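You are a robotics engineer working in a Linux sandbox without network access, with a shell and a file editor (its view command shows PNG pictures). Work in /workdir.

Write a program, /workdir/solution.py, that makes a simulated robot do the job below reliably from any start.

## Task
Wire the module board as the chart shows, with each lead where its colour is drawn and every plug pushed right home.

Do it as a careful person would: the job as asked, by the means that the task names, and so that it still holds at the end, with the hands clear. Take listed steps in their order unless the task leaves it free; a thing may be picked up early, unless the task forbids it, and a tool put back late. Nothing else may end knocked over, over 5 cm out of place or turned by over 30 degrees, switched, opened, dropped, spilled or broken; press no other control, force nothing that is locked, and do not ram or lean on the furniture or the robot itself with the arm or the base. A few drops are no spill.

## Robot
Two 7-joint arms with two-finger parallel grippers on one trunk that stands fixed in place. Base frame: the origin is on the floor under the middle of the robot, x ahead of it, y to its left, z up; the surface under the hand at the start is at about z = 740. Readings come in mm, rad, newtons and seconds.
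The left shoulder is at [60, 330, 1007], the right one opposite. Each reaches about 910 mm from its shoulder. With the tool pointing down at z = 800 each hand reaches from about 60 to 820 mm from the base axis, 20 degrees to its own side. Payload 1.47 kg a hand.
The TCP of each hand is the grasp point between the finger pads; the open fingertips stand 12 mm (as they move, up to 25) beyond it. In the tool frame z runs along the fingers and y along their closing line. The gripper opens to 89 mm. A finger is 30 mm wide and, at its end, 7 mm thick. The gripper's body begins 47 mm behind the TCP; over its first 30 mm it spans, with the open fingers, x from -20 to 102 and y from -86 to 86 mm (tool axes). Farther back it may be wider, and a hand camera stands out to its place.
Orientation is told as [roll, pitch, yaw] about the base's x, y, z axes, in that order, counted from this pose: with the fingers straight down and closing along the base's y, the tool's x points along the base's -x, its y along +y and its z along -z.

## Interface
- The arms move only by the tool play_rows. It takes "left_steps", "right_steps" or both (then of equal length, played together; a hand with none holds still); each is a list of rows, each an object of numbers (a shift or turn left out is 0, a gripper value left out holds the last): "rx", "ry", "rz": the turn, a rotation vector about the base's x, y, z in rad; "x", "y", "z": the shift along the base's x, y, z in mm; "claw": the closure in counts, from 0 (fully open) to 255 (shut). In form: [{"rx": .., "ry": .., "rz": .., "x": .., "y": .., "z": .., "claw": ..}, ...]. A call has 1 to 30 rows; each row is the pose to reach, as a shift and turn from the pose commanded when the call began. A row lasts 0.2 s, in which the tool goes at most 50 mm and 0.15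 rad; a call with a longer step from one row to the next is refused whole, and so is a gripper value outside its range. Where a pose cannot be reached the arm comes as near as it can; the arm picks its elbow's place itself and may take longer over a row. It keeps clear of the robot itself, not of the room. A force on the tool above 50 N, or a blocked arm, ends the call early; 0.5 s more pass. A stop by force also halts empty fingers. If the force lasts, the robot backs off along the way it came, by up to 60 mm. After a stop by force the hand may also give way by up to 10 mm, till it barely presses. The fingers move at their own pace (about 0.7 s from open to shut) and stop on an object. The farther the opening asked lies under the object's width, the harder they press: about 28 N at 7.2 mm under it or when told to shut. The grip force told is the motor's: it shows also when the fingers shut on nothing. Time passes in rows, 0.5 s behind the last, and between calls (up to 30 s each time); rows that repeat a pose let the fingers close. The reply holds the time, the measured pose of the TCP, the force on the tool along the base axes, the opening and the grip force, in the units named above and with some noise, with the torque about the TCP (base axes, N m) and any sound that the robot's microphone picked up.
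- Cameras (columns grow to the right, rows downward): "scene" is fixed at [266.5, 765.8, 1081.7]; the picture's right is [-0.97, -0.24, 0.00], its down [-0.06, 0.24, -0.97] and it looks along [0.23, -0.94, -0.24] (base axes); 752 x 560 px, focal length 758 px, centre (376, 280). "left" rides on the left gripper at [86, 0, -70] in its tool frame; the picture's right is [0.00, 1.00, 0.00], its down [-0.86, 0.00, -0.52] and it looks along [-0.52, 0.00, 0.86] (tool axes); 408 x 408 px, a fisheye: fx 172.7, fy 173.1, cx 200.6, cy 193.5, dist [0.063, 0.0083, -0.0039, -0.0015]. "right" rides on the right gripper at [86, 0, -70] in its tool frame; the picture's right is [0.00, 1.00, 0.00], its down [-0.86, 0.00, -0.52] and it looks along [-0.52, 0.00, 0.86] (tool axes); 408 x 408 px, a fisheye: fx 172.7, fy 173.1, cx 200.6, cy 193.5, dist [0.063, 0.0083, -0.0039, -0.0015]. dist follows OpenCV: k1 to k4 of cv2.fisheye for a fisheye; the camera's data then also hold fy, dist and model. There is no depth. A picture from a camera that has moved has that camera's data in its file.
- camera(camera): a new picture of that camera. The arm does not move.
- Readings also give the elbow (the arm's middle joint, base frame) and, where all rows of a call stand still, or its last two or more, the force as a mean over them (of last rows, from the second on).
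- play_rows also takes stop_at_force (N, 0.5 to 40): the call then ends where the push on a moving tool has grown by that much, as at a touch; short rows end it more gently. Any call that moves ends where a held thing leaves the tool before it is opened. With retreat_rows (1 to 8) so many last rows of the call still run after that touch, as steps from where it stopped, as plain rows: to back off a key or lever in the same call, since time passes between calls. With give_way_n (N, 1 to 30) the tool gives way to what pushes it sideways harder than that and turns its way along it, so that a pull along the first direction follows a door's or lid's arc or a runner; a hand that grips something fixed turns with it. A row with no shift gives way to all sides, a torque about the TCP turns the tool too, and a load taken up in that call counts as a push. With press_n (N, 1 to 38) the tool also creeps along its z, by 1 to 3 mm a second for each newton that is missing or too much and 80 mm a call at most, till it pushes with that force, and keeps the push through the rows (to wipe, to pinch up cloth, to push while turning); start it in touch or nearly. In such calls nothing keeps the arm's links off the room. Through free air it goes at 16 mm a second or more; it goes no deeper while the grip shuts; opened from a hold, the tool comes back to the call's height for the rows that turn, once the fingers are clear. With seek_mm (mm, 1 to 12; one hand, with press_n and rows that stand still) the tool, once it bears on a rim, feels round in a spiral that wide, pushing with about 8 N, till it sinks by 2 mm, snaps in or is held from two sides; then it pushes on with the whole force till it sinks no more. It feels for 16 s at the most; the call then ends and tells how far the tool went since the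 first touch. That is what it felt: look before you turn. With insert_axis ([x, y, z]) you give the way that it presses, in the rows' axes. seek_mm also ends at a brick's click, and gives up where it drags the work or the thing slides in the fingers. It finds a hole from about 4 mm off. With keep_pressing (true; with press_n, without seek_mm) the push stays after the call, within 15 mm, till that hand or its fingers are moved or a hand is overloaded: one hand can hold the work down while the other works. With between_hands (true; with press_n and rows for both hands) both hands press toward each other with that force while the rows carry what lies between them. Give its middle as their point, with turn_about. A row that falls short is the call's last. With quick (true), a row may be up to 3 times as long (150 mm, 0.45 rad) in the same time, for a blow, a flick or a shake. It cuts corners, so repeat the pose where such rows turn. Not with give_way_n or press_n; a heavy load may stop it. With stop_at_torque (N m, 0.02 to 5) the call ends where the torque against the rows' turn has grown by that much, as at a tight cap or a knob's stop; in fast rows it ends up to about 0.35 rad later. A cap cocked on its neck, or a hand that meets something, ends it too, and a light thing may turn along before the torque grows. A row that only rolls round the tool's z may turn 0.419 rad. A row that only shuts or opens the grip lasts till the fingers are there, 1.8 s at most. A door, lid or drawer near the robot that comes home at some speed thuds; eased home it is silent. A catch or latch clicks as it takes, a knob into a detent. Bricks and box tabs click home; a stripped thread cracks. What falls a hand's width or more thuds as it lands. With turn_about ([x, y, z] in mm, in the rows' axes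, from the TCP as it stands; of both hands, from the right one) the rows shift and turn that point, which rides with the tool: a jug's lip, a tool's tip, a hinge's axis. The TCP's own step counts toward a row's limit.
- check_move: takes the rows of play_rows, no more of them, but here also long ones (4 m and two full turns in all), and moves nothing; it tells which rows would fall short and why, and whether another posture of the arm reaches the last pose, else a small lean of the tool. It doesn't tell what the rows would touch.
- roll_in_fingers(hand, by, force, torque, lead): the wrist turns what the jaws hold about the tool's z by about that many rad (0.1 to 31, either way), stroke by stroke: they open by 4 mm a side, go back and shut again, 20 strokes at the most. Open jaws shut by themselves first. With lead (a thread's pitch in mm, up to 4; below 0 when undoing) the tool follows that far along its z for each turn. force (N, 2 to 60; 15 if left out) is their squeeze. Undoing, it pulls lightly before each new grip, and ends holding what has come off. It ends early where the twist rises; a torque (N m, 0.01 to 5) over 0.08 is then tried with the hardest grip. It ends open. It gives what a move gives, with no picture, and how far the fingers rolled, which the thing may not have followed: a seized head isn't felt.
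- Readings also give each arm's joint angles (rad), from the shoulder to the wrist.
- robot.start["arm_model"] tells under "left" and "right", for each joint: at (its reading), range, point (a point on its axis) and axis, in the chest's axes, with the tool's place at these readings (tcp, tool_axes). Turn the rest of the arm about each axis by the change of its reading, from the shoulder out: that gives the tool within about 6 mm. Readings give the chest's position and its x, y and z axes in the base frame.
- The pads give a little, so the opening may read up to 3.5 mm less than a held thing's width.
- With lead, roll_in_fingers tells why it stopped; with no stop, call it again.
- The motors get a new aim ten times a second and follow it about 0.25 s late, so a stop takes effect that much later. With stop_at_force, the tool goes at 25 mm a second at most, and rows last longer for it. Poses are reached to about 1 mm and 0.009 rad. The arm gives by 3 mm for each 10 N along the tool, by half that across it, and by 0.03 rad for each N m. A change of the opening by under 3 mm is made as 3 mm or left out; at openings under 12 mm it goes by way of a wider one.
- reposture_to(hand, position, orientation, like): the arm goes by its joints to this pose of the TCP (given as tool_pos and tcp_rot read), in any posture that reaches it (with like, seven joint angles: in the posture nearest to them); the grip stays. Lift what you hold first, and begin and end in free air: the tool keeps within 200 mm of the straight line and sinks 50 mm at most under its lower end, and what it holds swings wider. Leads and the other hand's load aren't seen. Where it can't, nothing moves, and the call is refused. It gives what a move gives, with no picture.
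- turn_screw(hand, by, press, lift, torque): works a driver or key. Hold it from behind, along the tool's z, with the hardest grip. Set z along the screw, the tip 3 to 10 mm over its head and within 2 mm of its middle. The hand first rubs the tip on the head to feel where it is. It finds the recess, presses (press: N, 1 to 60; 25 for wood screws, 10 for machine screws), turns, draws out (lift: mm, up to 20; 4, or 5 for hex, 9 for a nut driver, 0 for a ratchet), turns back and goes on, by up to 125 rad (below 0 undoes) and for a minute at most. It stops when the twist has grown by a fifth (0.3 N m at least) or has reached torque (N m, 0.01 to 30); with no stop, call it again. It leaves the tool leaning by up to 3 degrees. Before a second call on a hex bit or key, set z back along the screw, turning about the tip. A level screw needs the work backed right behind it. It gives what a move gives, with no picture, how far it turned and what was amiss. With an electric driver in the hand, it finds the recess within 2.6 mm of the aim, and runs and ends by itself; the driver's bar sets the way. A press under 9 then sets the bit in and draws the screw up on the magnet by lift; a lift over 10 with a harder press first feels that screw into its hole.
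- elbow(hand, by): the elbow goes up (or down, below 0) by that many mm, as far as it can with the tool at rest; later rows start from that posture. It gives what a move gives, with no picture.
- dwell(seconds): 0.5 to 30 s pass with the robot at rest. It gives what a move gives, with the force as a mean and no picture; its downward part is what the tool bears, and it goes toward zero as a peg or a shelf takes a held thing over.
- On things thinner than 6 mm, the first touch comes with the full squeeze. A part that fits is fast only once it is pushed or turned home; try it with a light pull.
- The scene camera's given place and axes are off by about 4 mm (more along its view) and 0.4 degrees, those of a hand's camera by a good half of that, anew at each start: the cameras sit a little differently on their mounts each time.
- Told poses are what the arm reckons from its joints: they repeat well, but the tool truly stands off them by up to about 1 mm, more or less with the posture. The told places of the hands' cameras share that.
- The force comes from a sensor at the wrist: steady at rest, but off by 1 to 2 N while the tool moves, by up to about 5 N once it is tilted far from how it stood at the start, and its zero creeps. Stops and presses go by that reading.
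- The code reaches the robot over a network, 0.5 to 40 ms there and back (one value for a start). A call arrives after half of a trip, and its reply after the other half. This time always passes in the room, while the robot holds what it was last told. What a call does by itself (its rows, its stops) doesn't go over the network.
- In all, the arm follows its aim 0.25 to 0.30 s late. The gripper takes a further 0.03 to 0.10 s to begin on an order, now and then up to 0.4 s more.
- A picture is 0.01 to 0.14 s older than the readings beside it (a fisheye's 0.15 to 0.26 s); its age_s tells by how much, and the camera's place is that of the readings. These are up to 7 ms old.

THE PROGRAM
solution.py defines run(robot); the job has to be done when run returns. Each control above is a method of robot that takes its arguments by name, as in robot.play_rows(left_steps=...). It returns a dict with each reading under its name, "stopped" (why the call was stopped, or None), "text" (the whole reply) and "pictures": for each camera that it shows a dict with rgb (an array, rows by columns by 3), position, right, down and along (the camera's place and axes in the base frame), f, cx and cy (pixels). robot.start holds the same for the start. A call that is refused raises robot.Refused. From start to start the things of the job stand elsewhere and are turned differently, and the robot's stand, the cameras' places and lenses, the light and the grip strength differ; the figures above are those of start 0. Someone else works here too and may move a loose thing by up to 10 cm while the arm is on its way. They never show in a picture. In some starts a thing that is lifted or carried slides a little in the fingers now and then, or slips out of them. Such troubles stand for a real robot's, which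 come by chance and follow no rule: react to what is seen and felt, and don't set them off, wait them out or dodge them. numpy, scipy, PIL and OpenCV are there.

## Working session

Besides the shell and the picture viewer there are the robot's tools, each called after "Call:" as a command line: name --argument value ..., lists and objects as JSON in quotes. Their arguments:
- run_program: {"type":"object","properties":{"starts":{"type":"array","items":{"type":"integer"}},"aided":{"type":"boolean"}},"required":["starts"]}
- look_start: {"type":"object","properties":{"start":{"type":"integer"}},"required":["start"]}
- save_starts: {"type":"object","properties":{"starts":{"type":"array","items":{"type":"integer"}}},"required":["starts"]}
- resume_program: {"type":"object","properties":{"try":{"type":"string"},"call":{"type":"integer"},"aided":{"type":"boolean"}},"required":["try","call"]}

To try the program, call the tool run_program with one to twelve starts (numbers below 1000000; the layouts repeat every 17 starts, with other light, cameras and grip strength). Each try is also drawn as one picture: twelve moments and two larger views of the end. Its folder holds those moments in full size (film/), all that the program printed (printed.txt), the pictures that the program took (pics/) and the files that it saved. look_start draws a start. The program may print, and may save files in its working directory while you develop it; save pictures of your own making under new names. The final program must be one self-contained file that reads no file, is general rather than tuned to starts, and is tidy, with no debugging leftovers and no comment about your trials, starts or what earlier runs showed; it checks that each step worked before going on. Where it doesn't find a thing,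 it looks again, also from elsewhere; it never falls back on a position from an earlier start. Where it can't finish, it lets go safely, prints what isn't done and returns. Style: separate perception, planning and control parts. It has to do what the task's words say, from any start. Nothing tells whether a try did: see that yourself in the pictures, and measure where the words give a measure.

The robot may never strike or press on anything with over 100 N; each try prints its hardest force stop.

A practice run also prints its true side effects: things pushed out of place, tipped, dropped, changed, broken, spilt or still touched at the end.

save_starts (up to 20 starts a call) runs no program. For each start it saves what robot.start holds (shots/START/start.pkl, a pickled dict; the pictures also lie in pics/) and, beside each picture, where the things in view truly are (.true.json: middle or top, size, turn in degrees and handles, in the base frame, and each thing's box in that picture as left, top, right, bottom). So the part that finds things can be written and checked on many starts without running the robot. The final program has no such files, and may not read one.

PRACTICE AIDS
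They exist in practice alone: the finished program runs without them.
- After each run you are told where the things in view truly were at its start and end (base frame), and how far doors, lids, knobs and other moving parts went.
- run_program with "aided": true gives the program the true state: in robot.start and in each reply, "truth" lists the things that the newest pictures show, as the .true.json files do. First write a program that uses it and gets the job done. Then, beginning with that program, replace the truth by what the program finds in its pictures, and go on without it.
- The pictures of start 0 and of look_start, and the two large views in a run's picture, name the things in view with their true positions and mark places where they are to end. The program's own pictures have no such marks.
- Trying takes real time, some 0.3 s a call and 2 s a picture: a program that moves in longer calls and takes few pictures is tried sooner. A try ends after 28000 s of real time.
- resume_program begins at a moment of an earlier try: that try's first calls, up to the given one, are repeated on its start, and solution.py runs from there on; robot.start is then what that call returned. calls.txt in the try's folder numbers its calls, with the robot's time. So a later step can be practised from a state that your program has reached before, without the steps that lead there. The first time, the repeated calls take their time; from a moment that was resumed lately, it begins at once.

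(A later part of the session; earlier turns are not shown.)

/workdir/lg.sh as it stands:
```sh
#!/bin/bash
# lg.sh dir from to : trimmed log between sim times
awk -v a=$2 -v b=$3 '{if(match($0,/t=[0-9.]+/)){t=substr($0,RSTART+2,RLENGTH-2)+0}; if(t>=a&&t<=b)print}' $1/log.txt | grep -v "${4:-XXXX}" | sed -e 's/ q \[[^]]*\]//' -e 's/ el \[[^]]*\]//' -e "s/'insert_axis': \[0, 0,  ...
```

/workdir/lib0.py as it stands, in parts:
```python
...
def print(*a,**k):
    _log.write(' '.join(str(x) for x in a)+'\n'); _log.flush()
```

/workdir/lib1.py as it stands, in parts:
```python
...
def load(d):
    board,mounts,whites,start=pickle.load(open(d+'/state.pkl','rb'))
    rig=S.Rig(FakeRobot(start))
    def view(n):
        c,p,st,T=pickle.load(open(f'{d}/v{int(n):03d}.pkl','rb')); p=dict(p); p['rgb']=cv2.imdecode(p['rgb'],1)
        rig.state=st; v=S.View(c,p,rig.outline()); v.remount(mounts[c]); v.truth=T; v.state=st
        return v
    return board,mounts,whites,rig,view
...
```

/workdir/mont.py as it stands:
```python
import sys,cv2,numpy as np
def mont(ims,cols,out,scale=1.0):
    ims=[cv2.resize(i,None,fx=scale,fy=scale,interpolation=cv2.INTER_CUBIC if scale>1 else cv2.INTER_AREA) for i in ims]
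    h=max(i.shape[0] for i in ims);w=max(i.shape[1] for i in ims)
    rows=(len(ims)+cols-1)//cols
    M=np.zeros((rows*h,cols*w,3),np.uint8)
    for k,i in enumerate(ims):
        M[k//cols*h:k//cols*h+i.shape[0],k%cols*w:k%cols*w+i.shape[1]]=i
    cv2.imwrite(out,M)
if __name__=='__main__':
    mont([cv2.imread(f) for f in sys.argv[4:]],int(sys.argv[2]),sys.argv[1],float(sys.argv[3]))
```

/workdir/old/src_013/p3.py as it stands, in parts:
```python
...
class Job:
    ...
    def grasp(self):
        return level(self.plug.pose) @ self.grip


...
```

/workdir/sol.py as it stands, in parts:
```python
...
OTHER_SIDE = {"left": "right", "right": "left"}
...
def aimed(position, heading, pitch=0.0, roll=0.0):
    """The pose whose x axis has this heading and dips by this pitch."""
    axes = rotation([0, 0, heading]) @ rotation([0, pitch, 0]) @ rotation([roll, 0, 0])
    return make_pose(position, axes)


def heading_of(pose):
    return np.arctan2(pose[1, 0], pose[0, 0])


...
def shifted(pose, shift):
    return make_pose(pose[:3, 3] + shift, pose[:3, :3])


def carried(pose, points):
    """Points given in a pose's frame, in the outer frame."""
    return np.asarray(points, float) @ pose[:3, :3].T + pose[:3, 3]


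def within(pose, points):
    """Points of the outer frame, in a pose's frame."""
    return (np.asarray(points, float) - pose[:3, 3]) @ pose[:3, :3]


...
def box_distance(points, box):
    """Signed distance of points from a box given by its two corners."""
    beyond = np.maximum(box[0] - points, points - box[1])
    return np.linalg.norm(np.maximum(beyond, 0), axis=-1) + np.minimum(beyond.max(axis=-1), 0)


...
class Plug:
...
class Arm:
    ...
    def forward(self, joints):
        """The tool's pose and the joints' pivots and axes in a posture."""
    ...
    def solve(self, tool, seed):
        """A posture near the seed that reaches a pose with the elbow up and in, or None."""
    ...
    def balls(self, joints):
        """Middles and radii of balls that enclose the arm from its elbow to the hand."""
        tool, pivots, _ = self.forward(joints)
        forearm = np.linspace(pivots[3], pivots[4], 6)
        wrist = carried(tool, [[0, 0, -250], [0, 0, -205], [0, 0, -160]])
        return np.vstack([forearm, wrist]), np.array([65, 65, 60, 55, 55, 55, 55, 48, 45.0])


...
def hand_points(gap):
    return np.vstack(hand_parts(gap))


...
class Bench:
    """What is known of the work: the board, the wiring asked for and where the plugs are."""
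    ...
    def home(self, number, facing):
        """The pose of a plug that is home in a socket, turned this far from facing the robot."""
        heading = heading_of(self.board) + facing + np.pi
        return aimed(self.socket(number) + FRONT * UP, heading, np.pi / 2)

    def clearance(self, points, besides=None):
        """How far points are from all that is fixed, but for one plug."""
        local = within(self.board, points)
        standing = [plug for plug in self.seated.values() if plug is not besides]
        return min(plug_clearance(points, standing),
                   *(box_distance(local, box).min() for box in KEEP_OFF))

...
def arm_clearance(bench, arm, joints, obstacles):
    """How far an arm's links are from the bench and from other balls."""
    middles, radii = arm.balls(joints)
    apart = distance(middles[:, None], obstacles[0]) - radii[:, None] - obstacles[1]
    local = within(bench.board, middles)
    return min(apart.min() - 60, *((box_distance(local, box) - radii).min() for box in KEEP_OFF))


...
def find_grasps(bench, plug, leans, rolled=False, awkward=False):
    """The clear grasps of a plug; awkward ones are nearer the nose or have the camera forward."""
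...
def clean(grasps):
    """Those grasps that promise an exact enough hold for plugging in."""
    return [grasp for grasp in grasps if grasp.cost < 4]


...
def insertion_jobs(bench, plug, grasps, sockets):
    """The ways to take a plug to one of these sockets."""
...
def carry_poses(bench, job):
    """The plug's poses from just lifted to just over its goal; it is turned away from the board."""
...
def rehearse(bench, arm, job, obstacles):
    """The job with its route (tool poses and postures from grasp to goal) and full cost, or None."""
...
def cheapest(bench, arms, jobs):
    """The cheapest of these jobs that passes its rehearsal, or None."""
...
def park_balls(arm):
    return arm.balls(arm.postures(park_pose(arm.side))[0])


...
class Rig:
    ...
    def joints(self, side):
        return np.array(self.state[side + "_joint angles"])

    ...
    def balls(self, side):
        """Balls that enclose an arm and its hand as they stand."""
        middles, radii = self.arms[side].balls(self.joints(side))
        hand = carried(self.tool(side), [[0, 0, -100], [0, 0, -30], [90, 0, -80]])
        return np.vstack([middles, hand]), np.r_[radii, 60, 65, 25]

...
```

```bash
cd /workdir && ./lg.sh runs/029_start7 820 877 "XXXX" | head -70; grep -n "t=871" runs/029_start7/log.txt | head -3; cat lib1.py; cat t18.py
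```

```text
 t=820.8 l rows2 [690.3 320.1 831.] F [-0.42 -0.18 0.] g30.0 
 t=825.0 l rows4 [620.4 319.9 888.6] F [-0.4 -0.2 -0.4] g30.0 {'stop_at_force': 3.5} 
 t=826.8 l swing [458.3 232.2 875.] F [-0.2 -0.4 -0.4] g30.0 dq0.01 
 PIC 82 left
 PIC 83 scene
SURVEY yellow [-144. -124. -29.] h-17 p-0 m0.85 err [0.4 -0.7 0.3] tilt 90
SURVEY yellow [-146. -141. -29.] h-5 p-0 m0.85 err [0. 0.5 0.3] tilt 90
SURVEY black [-135. 102. -29.] h-30 p-0 m0.83 err [0. 0.4 0.3] tilt 90
SURVEY black [-143. 83. -29.] h-17 p-0 m0.83 err [0.7 1. 0.3] tilt 90
 t=833.2 l swing [574. 232.2 910.2] F [-0.8 0. -0.2] g30.0 dq0.06 
 PIC 84 left
 PIC 85 scene
SURVEY yellow [-144. -124. -29.] h-17 p-0 m0.84 err [0.3 -1. 0.3] tilt 90
SURVEY yellow [-145. -140. -29.] h-4 p-0 m0.84 err [0.3 0.8 0.3] tilt 90
SURVEY black [-135. 102. -29.] h-30 p-0 m0.82 err [-0.3 0.4 0.3] tilt 90
SURVEY black [-143. 83. -29.] h-17 p-0 m0.82 err [0.7 1. 0.3] tilt 90
JOB t=834 black [-143. 83. -29.] h-17 p-0 l lean0 d0 a-30 FLIP r0 o17 -> None f180 [-200. 83. -24.] turn17 c5.7
 t=843.8 l swing [526.4 192.8 877.3] F [-0.7 0. -0.4] g30.0 dq0.03 
 PIC 86 left
CLOSE black [-143. 82. -29.] h-18 p-0 m0.81 err [1.1 0.4 0.3] tilt 90
 REJOB t=845 black [-143. 82. -29.] h-18 p-0 l lean0 d0 a-30 FLIP r0 o17 -> None f180 [-200. 82. -24.] turn17 c5.7
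 t=846.8 l swing [527.1 192.4 812.7] F [-0.4 -0.1 -0.8] g30.0 dq0.03 
 PIC 87 left
CLOSE black [-143. 82. -29.] h-18 p-0 m0.82 err [1. 0.5 0.3] tilt 90
 REJOB t=848 black [-143. 82. -29.] h-18 p-0 l lean0 d0 a-30 FLIP r0 o17 -> None f180 [-200. 82. -24.] turn18 c5.7
 t=849.7 l swing [527.1 192.8 812.5] F [-0.6 -0.1 -0.5] g30.0 dq0.03 
 t=850.9 l rows2 [527.1 192.7 812.5] F [-0.44 -0.23 -0.36] g16.7 
 t=851.7 l rows1 [527.1 193. 791.1] F [-0.1 -0.4 -0.6] g16.7 
 t=853.2 l rows5 [527.1 192.7 767.2] F [-0.4 -0.3 -0.1] g16.7 {'stop_at_force': 6} 
 t=854.4 l rows2 [527. 192.7 767.2] F [-0.6 -0.24 -0.17] g8.4 
 t=856.8 l rows6 [526.5 192.9 812.2] F [-0.4 -0.2 -0.9] g8.4 {'stop_at_force': 8.0} 
 t=857.5 l rows1 [527.8 193.3 812.5] F [-0.2 -0.4 -0.5] g8.4 {'stop_at_force': 8.0} 
 t=858.4 l swing [498. 189.8 827.3] F [-0.2 -0.4 -1.] g8.4 dq0.03 
 t=859.3 l swing [468.5 186.3 841.3] F [-0.4 -0.6 -0.6] g8.4 dq0.04 
 t=860.2 l swing [468.3 182.4 841.] F [-0.3 0.1 -0.6] g8.4 dq0.04 
 t=861.1 l swing [468.5 182.2 797.1] F [-0.4 -0.3 -0.8] g8.4 dq0.04 
 t=862.7 l rows5 [468.3 182.7 772.7] F [-0.3 -0.6 -0.6] g8.4 {'stop_at_force': 4} 
 t=864.0 l rows2 [468.2 182.7 772.7] F [-0.41 -0.42 -0.37] g29.7 
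 t=868.2 l rows4 [468.3 183.5 862.5] F [-0.5 -0.2 -0.4] g29.7 {'stop_at_force': 3.5} 
 t=869.9 l swing [457.6 149.8 875.8] F [-0.4 -0.2 -0.5] g29.7 dq0.06 
 PIC 88 left
 PIC 89 scene
SURVEY yellow [-144. -124. -29.] h-17 p-0 m0.87 err [0.6 -0.3 0.3] tilt 90
SURVEY yellow [-146. -141. -29.] h-6 p-0 m0.87 err [0.2 0.3 0.3] tilt 90
SURVEY black [-168. 106. -29.] h-19 p-0 m0.80 err [0.4 0.1 0.3] tilt 90
SURVEY black [-196. 77. -29.] h-11 p-0 m0.79 err [0.5 -0.2 0.3] tilt 90
JOB t=871 black [-196. 77. -29.] h-11 p-0 l lean30 d0 a-1 r0 o30 -> 7 f-0 turn-169 c7.5
NO WAY left [490. 181. 881.] 1
SETBACK no way to the plug
 t=874.8 l swing [457.9 149.9 875.6] F [-0.4 -0.2 -0.6] g29.7 dq0.11 
 PIC 90 left
 PIC 91 scene
SURVEY yellow [-144. -124. -29.] h-17 p-0 m0.87 err [0.6 -0.4 0.3] tilt 90
SURVEY yellow [-146. -141. -29.] h-5 p-0 m0.87 err [0.1 0.3 0.3] tilt 90
SURVEY black [-167. 106. -29.] h-19 p-0 m0.80 err [0.5 0. 0.3] tilt 90
SURVEY black [-196. 77. -29.] h-11 p-0 m0.79 err [0.4 -0.3 0.3] tilt 90
JOB t=876 black [-196. 77. -29.] h-11 p-0 l lean30 d0 a-1 r0 o30 -> 7 f-0 turn-169 c9.5
NO WAY left [490. 181. 881.] 1
SETBACK no way to the plug
757:JOB t=871 black [-196.   77.  -29.] h-11 p-0 l lean30 d0 a-1 r0 o30 -> 7 f-0  turn-169 c7.5
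import sys,pickle,glob,cv2,numpy as np
sys.path.insert(0,'/workdir')
import sol as S
from mont import mont
class FakeRobot:
    def __init__(s,start): s.start=start
def load(d):
    board,mounts,whites,start=pickle.load(open(d+'/state.pkl','rb'))
    rig=S.Rig(FakeRobot(start))
    def view(n):
        c,p,st,T=pickle.load(open(f'{d}/v{int(n):03d}.pkl','rb')); p=dict(p); p['rgb']=cv2.imdecode(p['rgb'],1)
        rig.state=st; v=S.View(c,p,rig.outline()); v.remount(mounts[c]); v.truth=T; v.state=st
        return v
    return board,mounts,whites,rig,view
def crop(v,point,half_mm=45,size=300,draw=()):
    c=v.project(np.array(point)); h=half_mm/v.pixel_size(np.array(point)); k=size/2/h
    M=np.array([[k,0,size/2-k*c[0]],[0,k,size/2-k*c[1]]])
    im=cv2.warpAffine(v.rgb.astype(np.uint8),M,(size,size),flags=cv2.INTER_CUBIC)[...,::-1].copy()
    for pts,col in draw:
        px=v.project(pts)*k+M[:,2]
        cv2.polylines(im,[(cv2.convexHull(px.astype(np.float32))*8).round().astype(np.int32)],True,col,1,cv2.LINE_AA,3)
    return im
from lib1 import *
np.set_printoptions(precision=2,suppress=True)
W=('red','yellow','red','blue','yellow','green','blue','black','green','black')
board,mounts,whites,rig,view=load('runs/027_start3'); b=S.Bench(board,W)
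for n in range(10): b.seated[n]=S.Plug(W[n],b.home(n,0))
v=view(67); arm=rig.arms['left']; start=rig.joints('left'); obs=rig.balls('right')
tool=S.viewpoint(board,-120,S.SOCKETS[:3,1].mean(),70,0,55,180)
print(start, arm.solve(tool,start), arm.postures(tool), arm.low, arm.high)
for g in arm.postures(tool): print(S.arm_clearance(b,arm,g,obs), S.plan_transit(b,arm,start,g,obs))
board,mounts,whites,rig,view=load('runs/027_start0'); b=S.Bench(board,W)
for n in (1,3,4,5,6,8): b.seated[n]=S.Plug(W[n],b.home(n,0))
v=view(45); arm=rig.arms['left']; start=rig.joints('left'); obs=rig.balls('right')
tool=S.shifted(rig.tool('left'),[0,0,-65]); print(start, arm.solve(tool,start), arm.postures(tool))
for g in arm.postures(tool): print(S.arm_clearance(b,arm,g,obs), S.plan_transit(b,arm,start,g,obs))
```

```bash
cd /workdir && cat > t19.py <<'E'
from lib1 import *
np.set_printoptions(precision=2,suppress=True,linewidth=200)
W=('red','yellow','red','blue','yellow','green','blue','black','green','black')
board,mounts,whites,rig,view=load('runs/029_start7'); b=S.Bench(board,W)
for n in (0,2,3,6,5,8): b.seated[n]=S.Plug(W[n],b.home(n,0))
v=view(88); arm=rig.arms['left']; start=rig.joints('left'); obs=rig.balls('right')
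def P(c,x,y,h): return S.Plug(c,S.aimed(S.carried(board,[x,y,-29]),h*S.DEG))
b.loose=[P('yellow',-144,-124,-17),P('yellow',-146,-141,-6),P('black',-168,106,-19),P('black',-196,77,-11)]
p=b.loose[3]
jobs=list(S.insertion_jobs(b,p,S.clean(S.find_grasps(b,p,S.LEANS)),[7,9]))
j=S.cheapest(b,rig.arms,jobs); print(j.side,j.socket,j.turn,j.cost)
print(start)
for t,q in j.route: print(t[:3,3],q)
tool=j.grasp.tool(S.HOVER); g=arm.solve(tool,j.route[1][1]); print(g)
cords = np.array([[-70.0, -250, S.BENCH], [60, 250, 110]])
def room(joints):
    hand = S.carried(arm.forward(joints)[0], S.hand_points(S.OPEN)[::3])
    return np.array([b.clearance(hand), S.box_distance(S.within(b.board, hand), cords).min(), S.arm_clearance(b, arm, joints, obs)])
for q in np.linspace(start,g,12): print(q,room(q),arm.forward(q)[0][:3,3])
for h in (60,130,200):
    print(h,[arm.solve(S.shifted(arm.forward(q)[0],[-0.3*h,0,h]),q) for q in (start,g)])
print(arm.low,arm.high)
E
python3 t19.py
```

```text
left 7 -2.9504662087569407 5.524387638399089
[ 0.28 -0.15  0.14  2.65 -0.72  0.27  1.09]
[490.68 180.49 771.47] [ 0.21  0.32  0.32  2.63  0.7  -0.39  2.71]
[490.68 180.49 816.47] [ 0.67  0.16 -0.08  2.57  1.15 -0.2   2.35]
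[490.68 180.49 816.47] [ 0.67  0.16 -0.09  2.59  1.09 -0.2   2.41]
[493.58 185.31 901.79] [ 0.25 -0.17  0.1   2.62  0.4   0.22  2.32]
[498.56 187.65 987.73] [ 0.26 -0.27 -0.01  2.38  0.32  0.7   1.77]
[ 503.94  186.73 1073.86] [ 0.33 -0.2  -0.11  2.01  0.22  1.15  1.3 ]
[ 475.77   33.38 1075.02] [ 0.62  0.02 -0.05  1.74  0.12  1.28  1.12]
[ 444.82 -121.6  1075.48] [ 0.83  0.45  0.05  1.14 -0.02  1.56  0.88]
[ 444.82 -121.6  1025.48] [ 0.79  0.42  0.11  1.32 -0.04  1.4   0.89]
[503.07 -88.32 971.81] [ 0.71  0.3   0.15  1.73 -0.38  0.91  1.05]
[562.28 -55.03 914.74] [ 0.63  0.35  0.12  1.92 -1.05  0.57  1.56]
[623.55 -21.75 854.81] [ 0.66  0.54  0.    1.88 -1.9   0.6   2.34]
[678.55 -21.8  836.81] [ 0.61  0.7  -0.01  1.68 -1.91  0.54  2.29]
[678.55 -21.8  804.81] [ 0.61  0.77 -0.01  1.66 -1.97  0.56  2.37]
[ 2.17  0.58 -1.69  2.56  1.29  0.38  2.39]
[ 0.28 -0.15  0.14  2.65 -0.72  0.27  1.09] [100.   148.94 231.76] [457.74 149.31 875.51]
[ 0.45 -0.09 -0.03  2.64 -0.54  0.28  1.21] [ 79.13 132.29 213.18] [449.79 149.15 849.68]
[ 0.63 -0.02 -0.19  2.63 -0.36  0.29  1.32] [ 52.97 126.04 191.66] [440.78 152.65 823.07]
[ 0.8   0.05 -0.36  2.62 -0.17  0.3   1.44] [ 29.52 139.58 170.11] [432.07 159.83 798.41]
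[ 0.97  0.11 -0.53  2.62  0.01  0.31  1.56] [ 10.46 154.79 151.48] [425.39 170.15 778.17]
[ 1.14  0.18 -0.69  2.61  0.19  0.32  1.68] [ -2.58 150.07 138.38] [422.43 182.36 764.45]
[ 1.31  0.25 -0.86  2.6   0.37  0.33  1.8 ] [ -7.99 144.57 132.85] [424.46 194.55 758.9 ]
[ 1.48  0.31 -1.02  2.59  0.56  0.34  1.92] [ -4.41 139.7  136.16] [431.96 204.39 762.71]
[ 1.65  0.38 -1.19  2.58  0.74  0.35  2.04] [  8.11 135.64 148.7 ] [444.4  209.48 776.63]
[ 1.82  0.45 -1.35  2.58  0.92  0.36  2.15] [ 31.05 132.99 170.09] [460.18 207.81 801.07]
[ 1.99  0.51 -1.52  2.57  1.11  0.37  2.27] [ 65.38 128.4  199.24] [476.72 198.15 836.07]
[ 2.17  0.58 -1.69  2.56  1.29  0.38  2.39] [100.   114.22 234.59] [490.78 180.43 881.36]
60 [array([ 0.46, -0.36,  0.03,  2.65, -0.49,  0.47,  0.89]), array([ 2.26,  0.98, -1.94,  2.57,  1.28,  0.82,  2.46])]
130 [array([ 0.35, -0.56,  0.2 ,  2.59, -0.22,  0.69,  0.68]), array([ 2.3 ,  1.12, -2.17,  2.51,  1.13,  1.07,  2.54])]
200 [None, array([ 2.3 ,  1.17, -2.35,  2.4 ,  0.99,  1.26,  2.59])]
[-3.05 -2.02 -3.05 -0.05 -3.05 -1.66 -3.05] [3.05 2.06 3.05 2.92 3.05 3.11 3.05]
```

```bash
cd /workdir && ./lg.sh runs/029_start9 352 412 "XXXX" | head -80
```

```text
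 t=354.8 l rows9 [509.3 162.9 822.9] F [0.5 0.5 -0.4] g19.6 {'stop_at_force': 8.0} 
 t=356.2 l swing [515.1 143. 835.1] F [0.2 0.5 -0.9] g19.6 dq0.02 
 t=358.2 l swing [521.5 122.4 844.5] F [1. 0.5 -1.2] g19.6 dq0.02 
 t=359.8 l swing [514.2 124.6 838.8] F [1.4 0.7 -1.3] g19.6 dq0.01 
 t=360.9 l swing [578.7 77.1 856.2] F [1. 0.5 -1.3] g19.6 dq0.03 
 t=361.9 l swing [634.5 77.3 837.9] F [1.5 1.4 -1.3] g19.6 dq0.01 
 PIC 34 left
 HOLD2 g19.6 est [0. 0. 0.] [-0. -0.] m0.00 true [0.8 -0.3 2.] tilt 1
 t=365.4 l rows4 [633. 77. 823.9] F [1.4 0.6 -1.3] g19.6 {'stop_at_force': 6} 
 t=380.8 l rows7 [638. 75.6 815.7] F [1.09 0.2 6.67] g13.9 {'press_n': 12.0, 'seek_mm': 6} went [5.2, -1.4, -6.6]|STOP sank
 t=382.0 l rows3 [638. 75.3 815.8] F [0.63 4.59 0.4] g13.9 
 t=383.2 l rows3 [638.1 76.1 816.1] F [0.47 -2.18 -0.36] g13.9 
 t=384.4 l rows3 [638. 75.7 816.1] F [0.87 0.48 1.25] g13.9 
 t=385.6 l rows3 [639.1 75.5 816.6] F [-2.36 2.25 5.87] g13.9 
 t=386.8 l rows3 [639. 75.4 816.5] F [-1.84 2.17 10.39] g13.9 
 t=388.0 l rows3 [638.9 75.4 816.1] F [-4.44 3.24 15.58] g13.9 
 t=389.2 l rows3 [638.8 75.5 816.] F [-2.76 2.27 16.61] g13.9 
 t=390.4 l rows3 [639.1 75.1 816.] F [-1.71 2.2 18.01] g13.9 
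 t=391.6 l rows3 [640.5 74.9 816.1] F [-0.37 1.68 17.6] g13.9 
 t=392.8 l rows3 [641.7 74.6 816.6] F [0.07 1.22 17.94] g13.9 
 t=393.9 l rows3 [638. 75.8 814.8] F [0.55 0.94 19.1] g13.9 
 t=395.1 l rows3 [639. 74. 815.2] F [1.18 1.82 17.69] g13.9 
 t=396.3 l rows3 [640.1 76.7 815.5] F [0.62 0.73 18.12] g13.9 
 t=397.5 l rows3 [639.1 75.2 815.3] F [0.11 1.24 22.2] g13.9 
 t=398.7 l rows3 [640. 75.2 815.5] F [-2.12 1.98 24.97] g13.9 
 t=399.9 l rows3 [641.3 74.6 815.9] F [-2.03 2.67 24.25] g13.9 
 t=401.1 l rows3 [636.8 76. 813.2] F [1.85 0.65 23.77] g13.9 
 t=402.7 l rows5 [636.8 75.8 813.2] F [0.26 0.61 2.79] g13.9 
PRESSED False True [3. -1.1 7.2]
 t=403.9 l rows2 [636.8 75.9 811.] F [1.04 0.68 -0.55] g25.9 
 t=404.7 l rows1 [634.1 77.1 811.2] F [1.5 0.9 -1.3] g25.9 {'stop_at_force': 10} 
 t=407.1 l rows2 [633.9 77. 811.] F [1.42 0.71 -1.18] g0.0 
NO PLUG in 2 0.0
 t=408.7 l rows2 [633.9 77. 811.] F [1.41 0.68 -1.17] g30.0 
```

```bash
cd /workdir && ./lg.sh runs/029_start9 850 1100 "swing\|SURVEY" | head -150
```

```text
 PIC 69 right
 PIC 70 scene
JOB t=852 yellow [-173. 17. -28.] h175 p11 l lean30 d5 a-2 r0 o30 -> 1 f-0 turn5 c1.5
 PIC 71 left
CLOSE yellow [-173. 16. -28.] h175 p13 m0.85 err [0.7 -0.5 -1.1] tilt 79
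 REJOB t=862 yellow [-173. 16. -28.] h175 p13 l lean30 d5 a-2 r0 o30 -> 1 f-0 turn5 c1.5
 PIC 72 left
CLOSE yellow [-174. 16. -28.] h175 p13 m0.83 err [0.6 -0.7 -1.4] tilt 79
 REJOB t=864 yellow [-174. 16. -28.] h175 p13 l lean30 d5 a-2 r0 o30 -> 1 f-0 turn5 c1.5
 t=866.1 l rows1 [488.3 -35.1 793.6] F [0.3 0.3 0.2] g29.5 
 t=867.7 l rows5 [491.9 -34.6 770.6] F [0. 0.2 0.4] g29.5 {'stop_at_force': 6} 
 t=869.1 l rows2 [491.6 -34.6 770.4] F [-0.03 0.34 0.35] g13.9 
 t=871.5 l rows6 [484.6 -34.2 814.8] F [0.4 0.4 -0.4] g13.9 {'stop_at_force': 8.0} 
 t=872.2 l rows1 [485.5 -33.9 814.7] F [0.4 0.6 -0.4] g13.9 {'stop_at_force': 8.0} 
 PIC 73 left
 HOLD2 g13.9 est [-0. 0. 0.] [-0. 0.] m0.00 true [2.6 -0.5 0.7] tilt 24
 t=883.0 l rows4 [633.3 122.2 823.2] F [0.4 0.1 -0.8] g13.9 {'stop_at_force': 6} 
 t=900.2 l rows7 [639. 122.6 821.9] F [0.08 0.16 6.44] g13.9 {'press_n': 12.0, 'seek_mm': 6} went [5.3, 0.5, -1.2]
NO: not found
 t=901.4 l rows3 [637.1 120.7 830.2] F [0.6 0.2 -1.9] g13.9 {'stop_at_force': 15} 
 t=902.4 l rows2 [633.3 122. 823.6] F [0.9 0. -1.6] g13.9 {'stop_at_force': 6} 
 t=903.6 l rows3 [642.5 122.6 822.9] F [0.99 0.18 -1.48] g13.9 
 t=909.8 l rows28 [627.2 127.9 821.6] F [2.1 3.6 5.5] g13.9 {'press_n': 4, 'insert_axis': [0, 0, -1]} 
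 t=911.0 l rows3 [624. 122.5 822.] F [1.2 0.99 -0.54] g13.9 
 t=912.2 l rows3 [633.7 122.2 822.3] F [1. -0.1 -1.6] g13.9 
 t=929.4 l rows7 [641.9 127.4 821.4] F [0.22 0.37 6.6] g13.9 {'press_n': 12.0, 'seek_mm': 9} went [7.8, 5.1, -0.2]
NO: not found
 t=930.6 l rows3 [640.7 124.8 828.5] F [1. 0.1 -1.6] g13.9 {'stop_at_force': 15} 
 t=931.8 l rows3 [633.4 122. 838.4] F [0.8 0.3 -1.5] g13.9 
 t=943.5 l rows9 [492. -35. 773.7] F [-0.7 0.6 0.4] g13.9 {'stop_at_force': 4} 
 t=944.7 l rows2 [492. -35.1 773.7] F [0.01 0.46 -0.26] g30.0 
 t=948.9 l rows4 [513.3 -35.8 860.6] F [0.2 0.1 -0.2] g30.0 {'stop_at_force': 3.5} 
SETBACK the plug did not find its socket
 t=950.6 l rows2 [486.1 -36.3 861.] F [0.4 0.2 -0.6] g30.0 {'stop_at_force': 3.5} 
 PIC 74 left
 PIC 75 scene
SEAT 1 yellow 0 0.0
 PIC 76 left
 PIC 77 scene
JOB t=963 yellow [-177. 9. -29.] h-135 p-0 l lean30 d0 a-1 r0 o30 -> 1 f-0 turn-45 c4.7
 PIC 78 left
CLOSE yellow [-178. 9. -29.] h-135 p-0 m0.83 err [0.3 -1.3 -3.] tilt 90
 REJOB t=968 yellow [-178. 9. -29.] h-135 p-0 l lean30 d0 a-1 r0 o30 -> 1 f-0 turn-45 c2.7
 PIC 79 left
CLOSE yellow [-178. 9. -29.] h-135 p-0 m0.82 err [-0.1 -1.4 -3.] tilt 90
 REJOB t=970 yellow [-178. 9. -29.] h-135 p-0 l lean30 d0 a-1 r0 o30 -> 1 f-0 turn-46 c2.7
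 t=972.0 l rows1 [484.9 -28.4 795.9] F [1.1 0.6 0.] g30.0 
 t=973.5 l rows5 [485.5 -28.9 769.7] F [0.9 0.9 0.] g30.0 {'stop_at_force': 6} 
 t=974.9 l rows2 [485.5 -28.9 769.7] F [0.88 0.77 -0.04] g19.6 
 t=977.4 l rows6 [485.4 -28. 816.6] F [0.9 0.9 0.] g19.6 {'stop_at_force': 8.0} 
 t=978.2 l rows1 [485.2 -29.1 816.4] F [0.7 1.3 -0.1] g19.6 {'stop_at_force': 8.0} 
 PIC 80 left
 HOLD2 g19.6 est [0. -0. -0.] [0. -0.] m0.00 true [-1.3 -0.3 4.] tilt 1
 t=989.0 l rows4 [629. 121.6 822.6] F [1. 0.3 -1.8] g19.6 {'stop_at_force': 6} 
 t=1001.1 l rows7 [633.3 123.3 811.3] F [0.59 -0.11 6.02] g13.9 {'press_n': 12.0, 'seek_mm': 6} went [3.7, 1.9, -8.0]|STOP sank
 t=1002.3 l rows3 [633.4 122.8 811.4] F [-1.62 4.01 1.17] g13.9 
 t=1003.5 l rows3 [633.3 123.6 811.7] F [1.71 -2.4 -0.82] g13.9 
 t=1004.7 l rows3 [633.2 123.4 812.1] F [0.92 0.11 0.51] g13.9 
 t=1005.9 l rows3 [634.1 123.1 812.4] F [-2.3 1.24 6.57] g13.9 
 t=1007.1 l rows3 [633.9 123.4 811.9] F [-5.09 2.73 11.95] g13.9 
 t=1008.3 l rows3 [633.9 123.2 811.4] F [-3.64 2.92 14.39] g13.9 
 t=1009.5 l rows3 [634. 123.1 811.2] F [-3.8 2.2 16.34] g13.9 
 t=1010.6 l rows3 [634.2 123.5 811.2] F [-2.62 1.66 18.22] g13.9 
 t=1011.8 l rows3 [635.2 123. 811.4] F [-1.09 0.98 16.69] g13.9 
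 t=1013.0 l rows3 [636.3 122.9 812.] F [-2.65 1.07 17.99] g13.9 
 t=1014.2 l rows3 [632.6 123.6 808.5] F [0.24 0.76 16.39] g13.9 
 t=1015.4 l rows3 [633.4 122. 809.] F [-0.36 0.72 17.1] g13.9 
 t=1016.6 l rows3 [633.6 124.1 809.] F [-0.5 0.91 18.01] g13.9 
 t=1017.8 l rows3 [633. 123.2 808.4] F [-3. 1.53 22.74] g13.9 
 t=1019.0 l rows3 [633.7 123.4 808.5] F [-2.64 1.04 22.34] g13.9 
 t=1020.2 l rows3 [634.1 123. 808.1] F [-2.64 1.03 23.84] g13.9 
 t=1021.4 l rows3 [630.4 123.5 800.6] F [3.37 -0.05 17.9] g13.9 
 t=1023.0 l rows5 [630.5 123.4 800.7] F [1.17 0.64 4.3] g13.9 
PRESSED False True [2.3 1.5 -3.8]
 t=1024.6 l rows2 [630.3 123.4 800.7] F [0.9 -0.13 -0.11] g25.9 
 t=1025.8 l rows3 [633. 121.9 808.8] F [0.7 0. -1.6] g25.9 {'stop_at_force': 10} 
 t=1028.0 l rows2 [632.7 122. 808.4] F [0.16 0.5 -1.52] g13.9 
 t=1029.2 l rows3 [632.7 121.9 809.1] F [3.02 -0.66 -7.97] g13.9 
 t=1030.4 l rows3 [632.7 121.6 818.9] F [-3.61 1.01 -1.4] g13.9 
 t=1032.0 l rows5 [634.1 121.8 821.4] F [1.41 0.04 0.09] g13.9 
 t=1033.2 l rows3 [634. 121.7 821.4] F [-2.06 1.54 7.34] g13.9 
 t=1034.3 l rows3 [633.8 121.8 821.2] F [-4.92 1.9 13.05] g13.9 
 t=1035.5 l rows3 [634.1 121.6 821.4] F [-2.95 1.53 13.74] g13.9 
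 t=1036.7 l rows3 [633.9 121.7 821.2] F [-3.94 1.68 17.34] g13.9 
 t=1037.9 l rows3 [634.6 121.8 821.5] F [-3.21 1.54 18.99] g13.9 
 t=1039.1 l rows3 [635.9 121.8 822.] F [1.33 -0.16 15.25] g13.9 
 t=1040.3 l rows3 [637.8 121.2 822.7] F [-1.97 0.98 19.49] g13.9 
 t=1041.5 l rows3 [632.9 121.5 820.6] F [0.88 0.49 16.61] g13.9 
 t=1042.7 l rows3 [635.5 120.3 821.8] F [0.08 0.38 18.63] g13.9 
 t=1043.9 l rows3 [635.5 123. 821.7] F [0.97 -0.56 17.32] g13.9 
 t=1045.1 l rows3 [634.1 121.4 821.1] F [-2. 1.59 23.65] g13.9 
 t=1046.3 l rows3 [635.9 121.6 821.8] F [-2.38 0.68 24.31] g13.9 
 t=1047.5 l rows3 [638.2 121.7 822.7] F [-0.16 0.02 23.06] g13.9 
 t=1048.7 l rows3 [631.7 122. 819.7] F [-0.19 0.68 23.88] g13.9 
 t=1050.2 l rows5 [631.6 122. 819.6] F [2.4 0.27 3.41] g13.9 
 PUSHED False
 t=1051.8 l rows2 [631.4 121.8 819.6] F [1.37 0.05 -1.28] g25.9 
 t=1052.8 l rows2 [631.4 122.4 807.2] F [1.2 -0.1 -1.1] g25.9 {'stop_at_force': 10} 
 t=1055.3 l rows2 [632.2 123. 809.] F [0.88 1.17 0.63] g15.6 
 t=1056.5 l rows3 [632. 123. 811.] F [0.94 0.56 -1.52] g14.8 
 t=1057.7 l rows3 [631. 122.7 815.1] F [1.02 0.39 -1.65] g14.8 
 t=1059.2 l rows5 [631.2 122. 813.8] F [0.91 0.24 -1.77] g14.8 
 t=1060.4 l rows3 [631. 121.9 809.6] F [1.07 0.22 -1.36] g14.8 
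 t=1061.6 l rows3 [631.6 121.9 809.3] F [-0.56 1. 3.87] g14.8 
 t=1062.8 l rows3 [632.7 122. 809.7] F [-1.58 1.15 9.04] g14.8 
 t=1064.0 l rows3 [633.2 121.8 809.3] F [-1.91 1.74 13.31] g14.8 
 t=1065.2 l rows3 [634. 121.9 809.3] F [-1.92 1.57 17.37] g14.8 
 t=1066.4 l rows3 [636. 121.3 810.1] F [-1.26 1.19 18.53] g14.8 
 t=1067.6 l rows3 [637.4 121.7 811.1] F [-0.41 0.92 19.67] g14.8 
 t=1068.8 l rows3 [631.7 121.9 807.6] F [-0.91 1.23 17.13] g14.8 
 t=1070.0 l rows3 [633.1 121. 808.7] F [-1.15 0.53 17.84] g14.8 
 t=1071.2 l rows3 [631.3 123.2 807.7] F [-1.71 0.48 18.34] g14.8 
 t=1072.3 l rows3 [630.3 122.3 804.7] F [-2.09 1.35 19.45] g14.4 
 t=1073.5 l rows3 [630.5 122.2 802.2] F [-3.15 2.03 20.] g13.9 
 t=1074.8 l rows3 [631.6 122.2 802.5] F [-3.99 2.18 24.89] g13.9 
 t=1076.0 l rows3 [628.8 121.9 800.8] F [-1.3 1.46 26.03] g13.9 
 t=1077.6 l rows5 [628.9 121.9 800.9] F [1.33 0.29 3.] g13.9 
 PUSHED False
 t=1079.2 l rows2 [628.7 121.8 800.9] F [0.94 0.52 -0.85] g25.9 
 t=1080.4 l rows3 [632. 123. 809.3] F [1.1 0.2 -1.3] g25.9 {'stop_at_force': 10} 
 t=1082.6 l rows2 [632.3 122.5 810.2] F [0.77 0.63 0.47] g14.8 
 t=1083.6 l rows3 [631.7 122.7 812.3] F [0.99 0.12 -1.63] g0.0 STOP the held thing left the tool
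NO: stuck
 t=1085.0 l rows2 [631.6 122.7 812.4] F [1.05 0.03 -1.79] g19.9 
 t=1086.7 l rows2 [639.5 122.2 840.9] F [1.1 0.3 -1.6] g19.9 {'stop_at_force': 6} 
 t=1087.9 l rows2 [639.5 122.2 840.7] F [0.96 0.43 -1.6] g10.0 
 t=1091.2 l rows16 [639.4 121. 828.5] F [1. 0.4 -1.2] g10.8 {'stop_at_force': 4.0} STOP force
 TAMPED -2.8 10.8
 t=1092.4 l rows2 [639.5 122.2 828.9] F [1.27 0.4 -1.36] g29.5 
 t=1096.6 l rows4 [569.5 120.7 884.9] F [1.2 0.3 -1.7] g29.5 {'stop_at_force': 3.5} 
 PIC 81 left
 PIC 82 scene
JOB t=1100 black [-133. 156. -29.] h11 p-0 r lean30 d0 a-1 r0 o30 -> 7 f15 turn-176 c4.6
```

```bash
cd /workdir && ./lg.sh runs/029_start9 1290 1600 "swing\|rows\|PIC" | head -80; ls runs/029_start9 | head -30; grep -h "rows2 .*gap" runs/02[4-9]*/log.txt | awk '{for(i=1;i<=NF;i++) if($i=="gap") print int($(i+1)*2)/2}' | sort -n | uniq -c | awk '{printf "%s:%s ",$2,$1}'
```

```text
 TAMPED -9.1 8.8
NO PLUG in 1 0.0
REPRESSED 1 False False
SURVEY yellow [-130. 109. -29.] h-178 p-0 m0.70 err [1.4 0. -3.] tilt 90
NO WAY left [522. -182. 910.] 0
SURVEY yellow [-131. 109. -29.] h-177 p-0 m0.67 err [0.4 0.2 -3.] tilt 90
NO WAY left [482. -310. 890.] 0
NO WAY left [482. -310. 890.] 0
NO WAY left [482. -310. 890.] 0
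SURVEY yellow [-131. 110. -29.] h-178 p-0 m0.70 err [0.3 0.8 -3.] tilt 90
JOB t=1338 yellow [-131. 110. -29.] h-178 p-0 l lean10 d0 a-1 r0 o30 -> None f-0 [-125. 110. -24.] turn-2 c0.8
CLOSE yellow [-131. 109. -29.] h-178 p-0 m0.79 err [0.3 0.3 -3.] tilt 90
 REJOB t=1346 yellow [-131. 109. -29.] h-178 p-0 l lean10 d0 a-1 r0 o30 -> None f-0 [-125. 109. -24.] turn-2 c0.8
CLOSE yellow [-131. 109. -29.] h-178 p-0 m0.82 err [0.1 -0.1 -3.] tilt 90
 REJOB t=1350 yellow [-131. 109. -29.] h-178 p-0 l lean10 d0 a-1 r0 o30 -> None f-0 [-125. 109. -24.] turn-2 c0.8
SURVEY yellow [-117. 110. -29.] h-179 p-0 m0.81 err [1.2 0. -3.] tilt 90
SURVEY yellow [-118. 110. -29.] h-179 p-0 m0.80 err [0.7 0. -3.] tilt 90
JOB t=1380 yellow [-118. 110. -29.] h-179 p-0 l lean-10 d0 a-1 r0 o30 -> None f-0 [-125. 110. -24.] turn-1 c1.1
CLOSE yellow [-118. 110. -29.] h-179 p-0 m0.84 err [0.7 0. -3.] tilt 90
 REJOB t=1384 yellow [-118. 110. -29.] h-179 p-0 l lean-10 d0 a-1 r0 o30 -> None f-0 [-125. 110. -24.] turn-1 c1.1
CLOSE yellow [-118. 110. -29.] h-179 p-0 m0.86 err [0.3 -0. -3.] tilt 90
 REJOB t=1387 yellow [-118. 110. -29.] h-179 p-0 l lean-10 d0 a-1 r0 o30 -> None f-0 [-125. 110. -24.] turn-1 c1.1
SURVEY yellow [-122. 110. -29.] h-180 p-0 m0.81 err [1.4 -0.7 -3.] tilt 90
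SURVEY yellow [-122. 110. -29.] h-179 p-0 m0.80 err [0.9 -0.7 -3.] tilt 90
JOB t=1412 yellow [-122. 110. -29.] h-179 p-0 l lean10 d0 a-1 r0 o30 -> None f-0 [-125. 110. -24.] turn-1 c0.9
CLOSE yellow [-123. 110. -29.] h-179 p-0 m0.83 err [0.7 -0.9 -3.] tilt 90
 REJOB t=1417 yellow [-123. 110. -29.] h-179 p-0 l lean10 d0 a-1 r0 o30 -> None f-0 [-125. 110. -24.] turn-1 c0.8
CLOSE yellow [-123. 110. -29.] h-179 p-0 m0.85 err [0.5 -1. -3.] tilt 90
 REJOB t=1420 yellow [-123. 110. -29.] h-179 p-0 l lean10 d0 a-1 r0 o30 -> None f-0 [-125. 110. -24.] turn-1 c0.8
SURVEY yellow [-118. 111. -29.] h-179 p-0 m0.81 err [2. -0.1 -3.] tilt 90
SURVEY yellow [-119. 111. -29.] h-179 p-0 m0.80 err [1.6 -0.1 -3.] tilt 90
JOB t=1450 yellow [-119. 111. -29.] h-179 p-0 l lean-10 d0 a-1 r0 o30 -> None f-0 [-125. 111. -24.] turn-1 c1.1
CLOSE yellow [-119. 111. -29.] h-179 p-0 m0.85 err [1.5 -0.2 -3.] tilt 90
 REJOB t=1455 yellow [-119. 111. -29.] h-179 p-0 l lean-10 d0 a-1 r0 o30 -> None f-0 [-125. 111. -24.] turn-1 c1.1
CLOSE yellow [-119. 111. -29.] h-179 p-0 m0.86 err [1.3 -0.3 -3.] tilt 90
 REJOB t=1458 yellow [-119. 111. -29.] h-179 p-0 l lean-10 d0 a-1 r0 o30 -> None f-0 [-125. 111. -24.] turn-2 c1.1
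SURVEY yellow [-125. 110. -29.] h179 p-0 m0.81 err [1.4 -0.7 -3.] tilt 90
SURVEY yellow [-125. 110. -29.] h180 p-0 m0.80 err [1.3 -0.6 -3.] tilt 90
JOB t=1484 yellow [-125. 110. -29.] h180 p-0 l lean10 d0 a-1 r0 o30 -> None f-0 [-125. 110. -24.] turn0 c0.8
CLOSE yellow [-125. 110. -29.] h180 p-0 m0.84 err [0.9 -0.7 -3.] tilt 90
 REJOB t=1490 yellow [-125. 110. -29.] h180 p-0 l lean10 d0 a-1 r0 o30 -> None f-0 [-125. 110. -24.] turn0 c0.8
CLOSE yellow [-126. 110. -29.] h180 p-0 m0.85 err [0.7 -0.8 -3.] tilt 90
 REJOB t=1493 yellow [-126. 110. -29.] h180 p-0 l lean10 d0 a-1 r0 o30 -> None f-0 [-125. 110. -24.] turn0 c0.8
END real=1594
calls.txt
film
film.png
h017.pkl
h022.pkl
h027.pkl
h034.pkl
h046.pkl
h053.pkl
h058.pkl
h063.pkl
h068.pkl
h073.pkl
h080.pkl
h089.pkl
h094.pkl
log.txt
pics
printed.txt
solution.py
state.pkl
v001.pkl
v002.pkl
v003.pkl
v004.pkl
v005.pkl
v006.pkl
v007.pkl
v008.pkl
v009.pkl
0:8 2:1 5:1 5.5:5 6:1 7:1 7.5:14 8:37 8.5:10 9:8 9.5:66 10:94 10.5:34 11:16 11.5:1 13.5:79 14:223 14.5:4 15.5:1 16.5:2 17:20 17.5:2 18:1 18.5:5 19:8 19.5:203 20:261 20.5:3 21:2 21.5:3 22:18 22.5:7 24.5:6 25:9 25.5:49 26:47 26.5:5 29:24 29.5:178 30:183 30.5:5 
```

```bash
cd /workdir && cat > t20.py <<'E'
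from lib1 import *
np.set_printoptions(precision=2,suppress=True,linewidth=200)
W=('red','yellow','red','blue','yellow','green','blue','black','green','black')
board,mounts,whites,rig,view=load('runs/029_start9'); b=S.Bench(board,W)
print(board[:3,3],S.heading_of(board)/S.DEG)
for n in range(10):
    if n!=1: b.seated[n]=S.Plug(W[n],b.home(n,-15*S.DEG if n in (2,5,8) else 0))
v=view(135)
def P(c,x,y,h): return S.Plug(c,S.aimed(S.carried(board,[x,y,-29]),h*S.DEG))
b.loose=[P('yellow',-125,110,180)]
p=b.loose[0]
G=S.find_grasps(b,p,S.LEANS); print([round(g.cost,1) for g in G])
jobs=list(S.insertion_jobs(b,p,S.clean(G),[1])); print(len(jobs))
for j in sorted(jobs,key=lambda j:j.cost)[:10]:
    r=S.rehearse(b,rig.arms[j.side],j,S.park_balls(rig.arms[S.OTHER_SIDE[j.side]]))
    tools = [pose @ j.grasp.grip for pose in [j.grasp.frame, *S.carry_poses(b, j), j.goal]]
    print(j.side,round(j.cost,1),round(j.turn/S.DEG),r and r.cost,[round(b.clearance(S.carried(t, S.hand_points(14)), p)) for t in tools])
E
python3 t20.py
```

```text
[652.05 -50.1  775.99] -0.10104146192976539
[]
0
```

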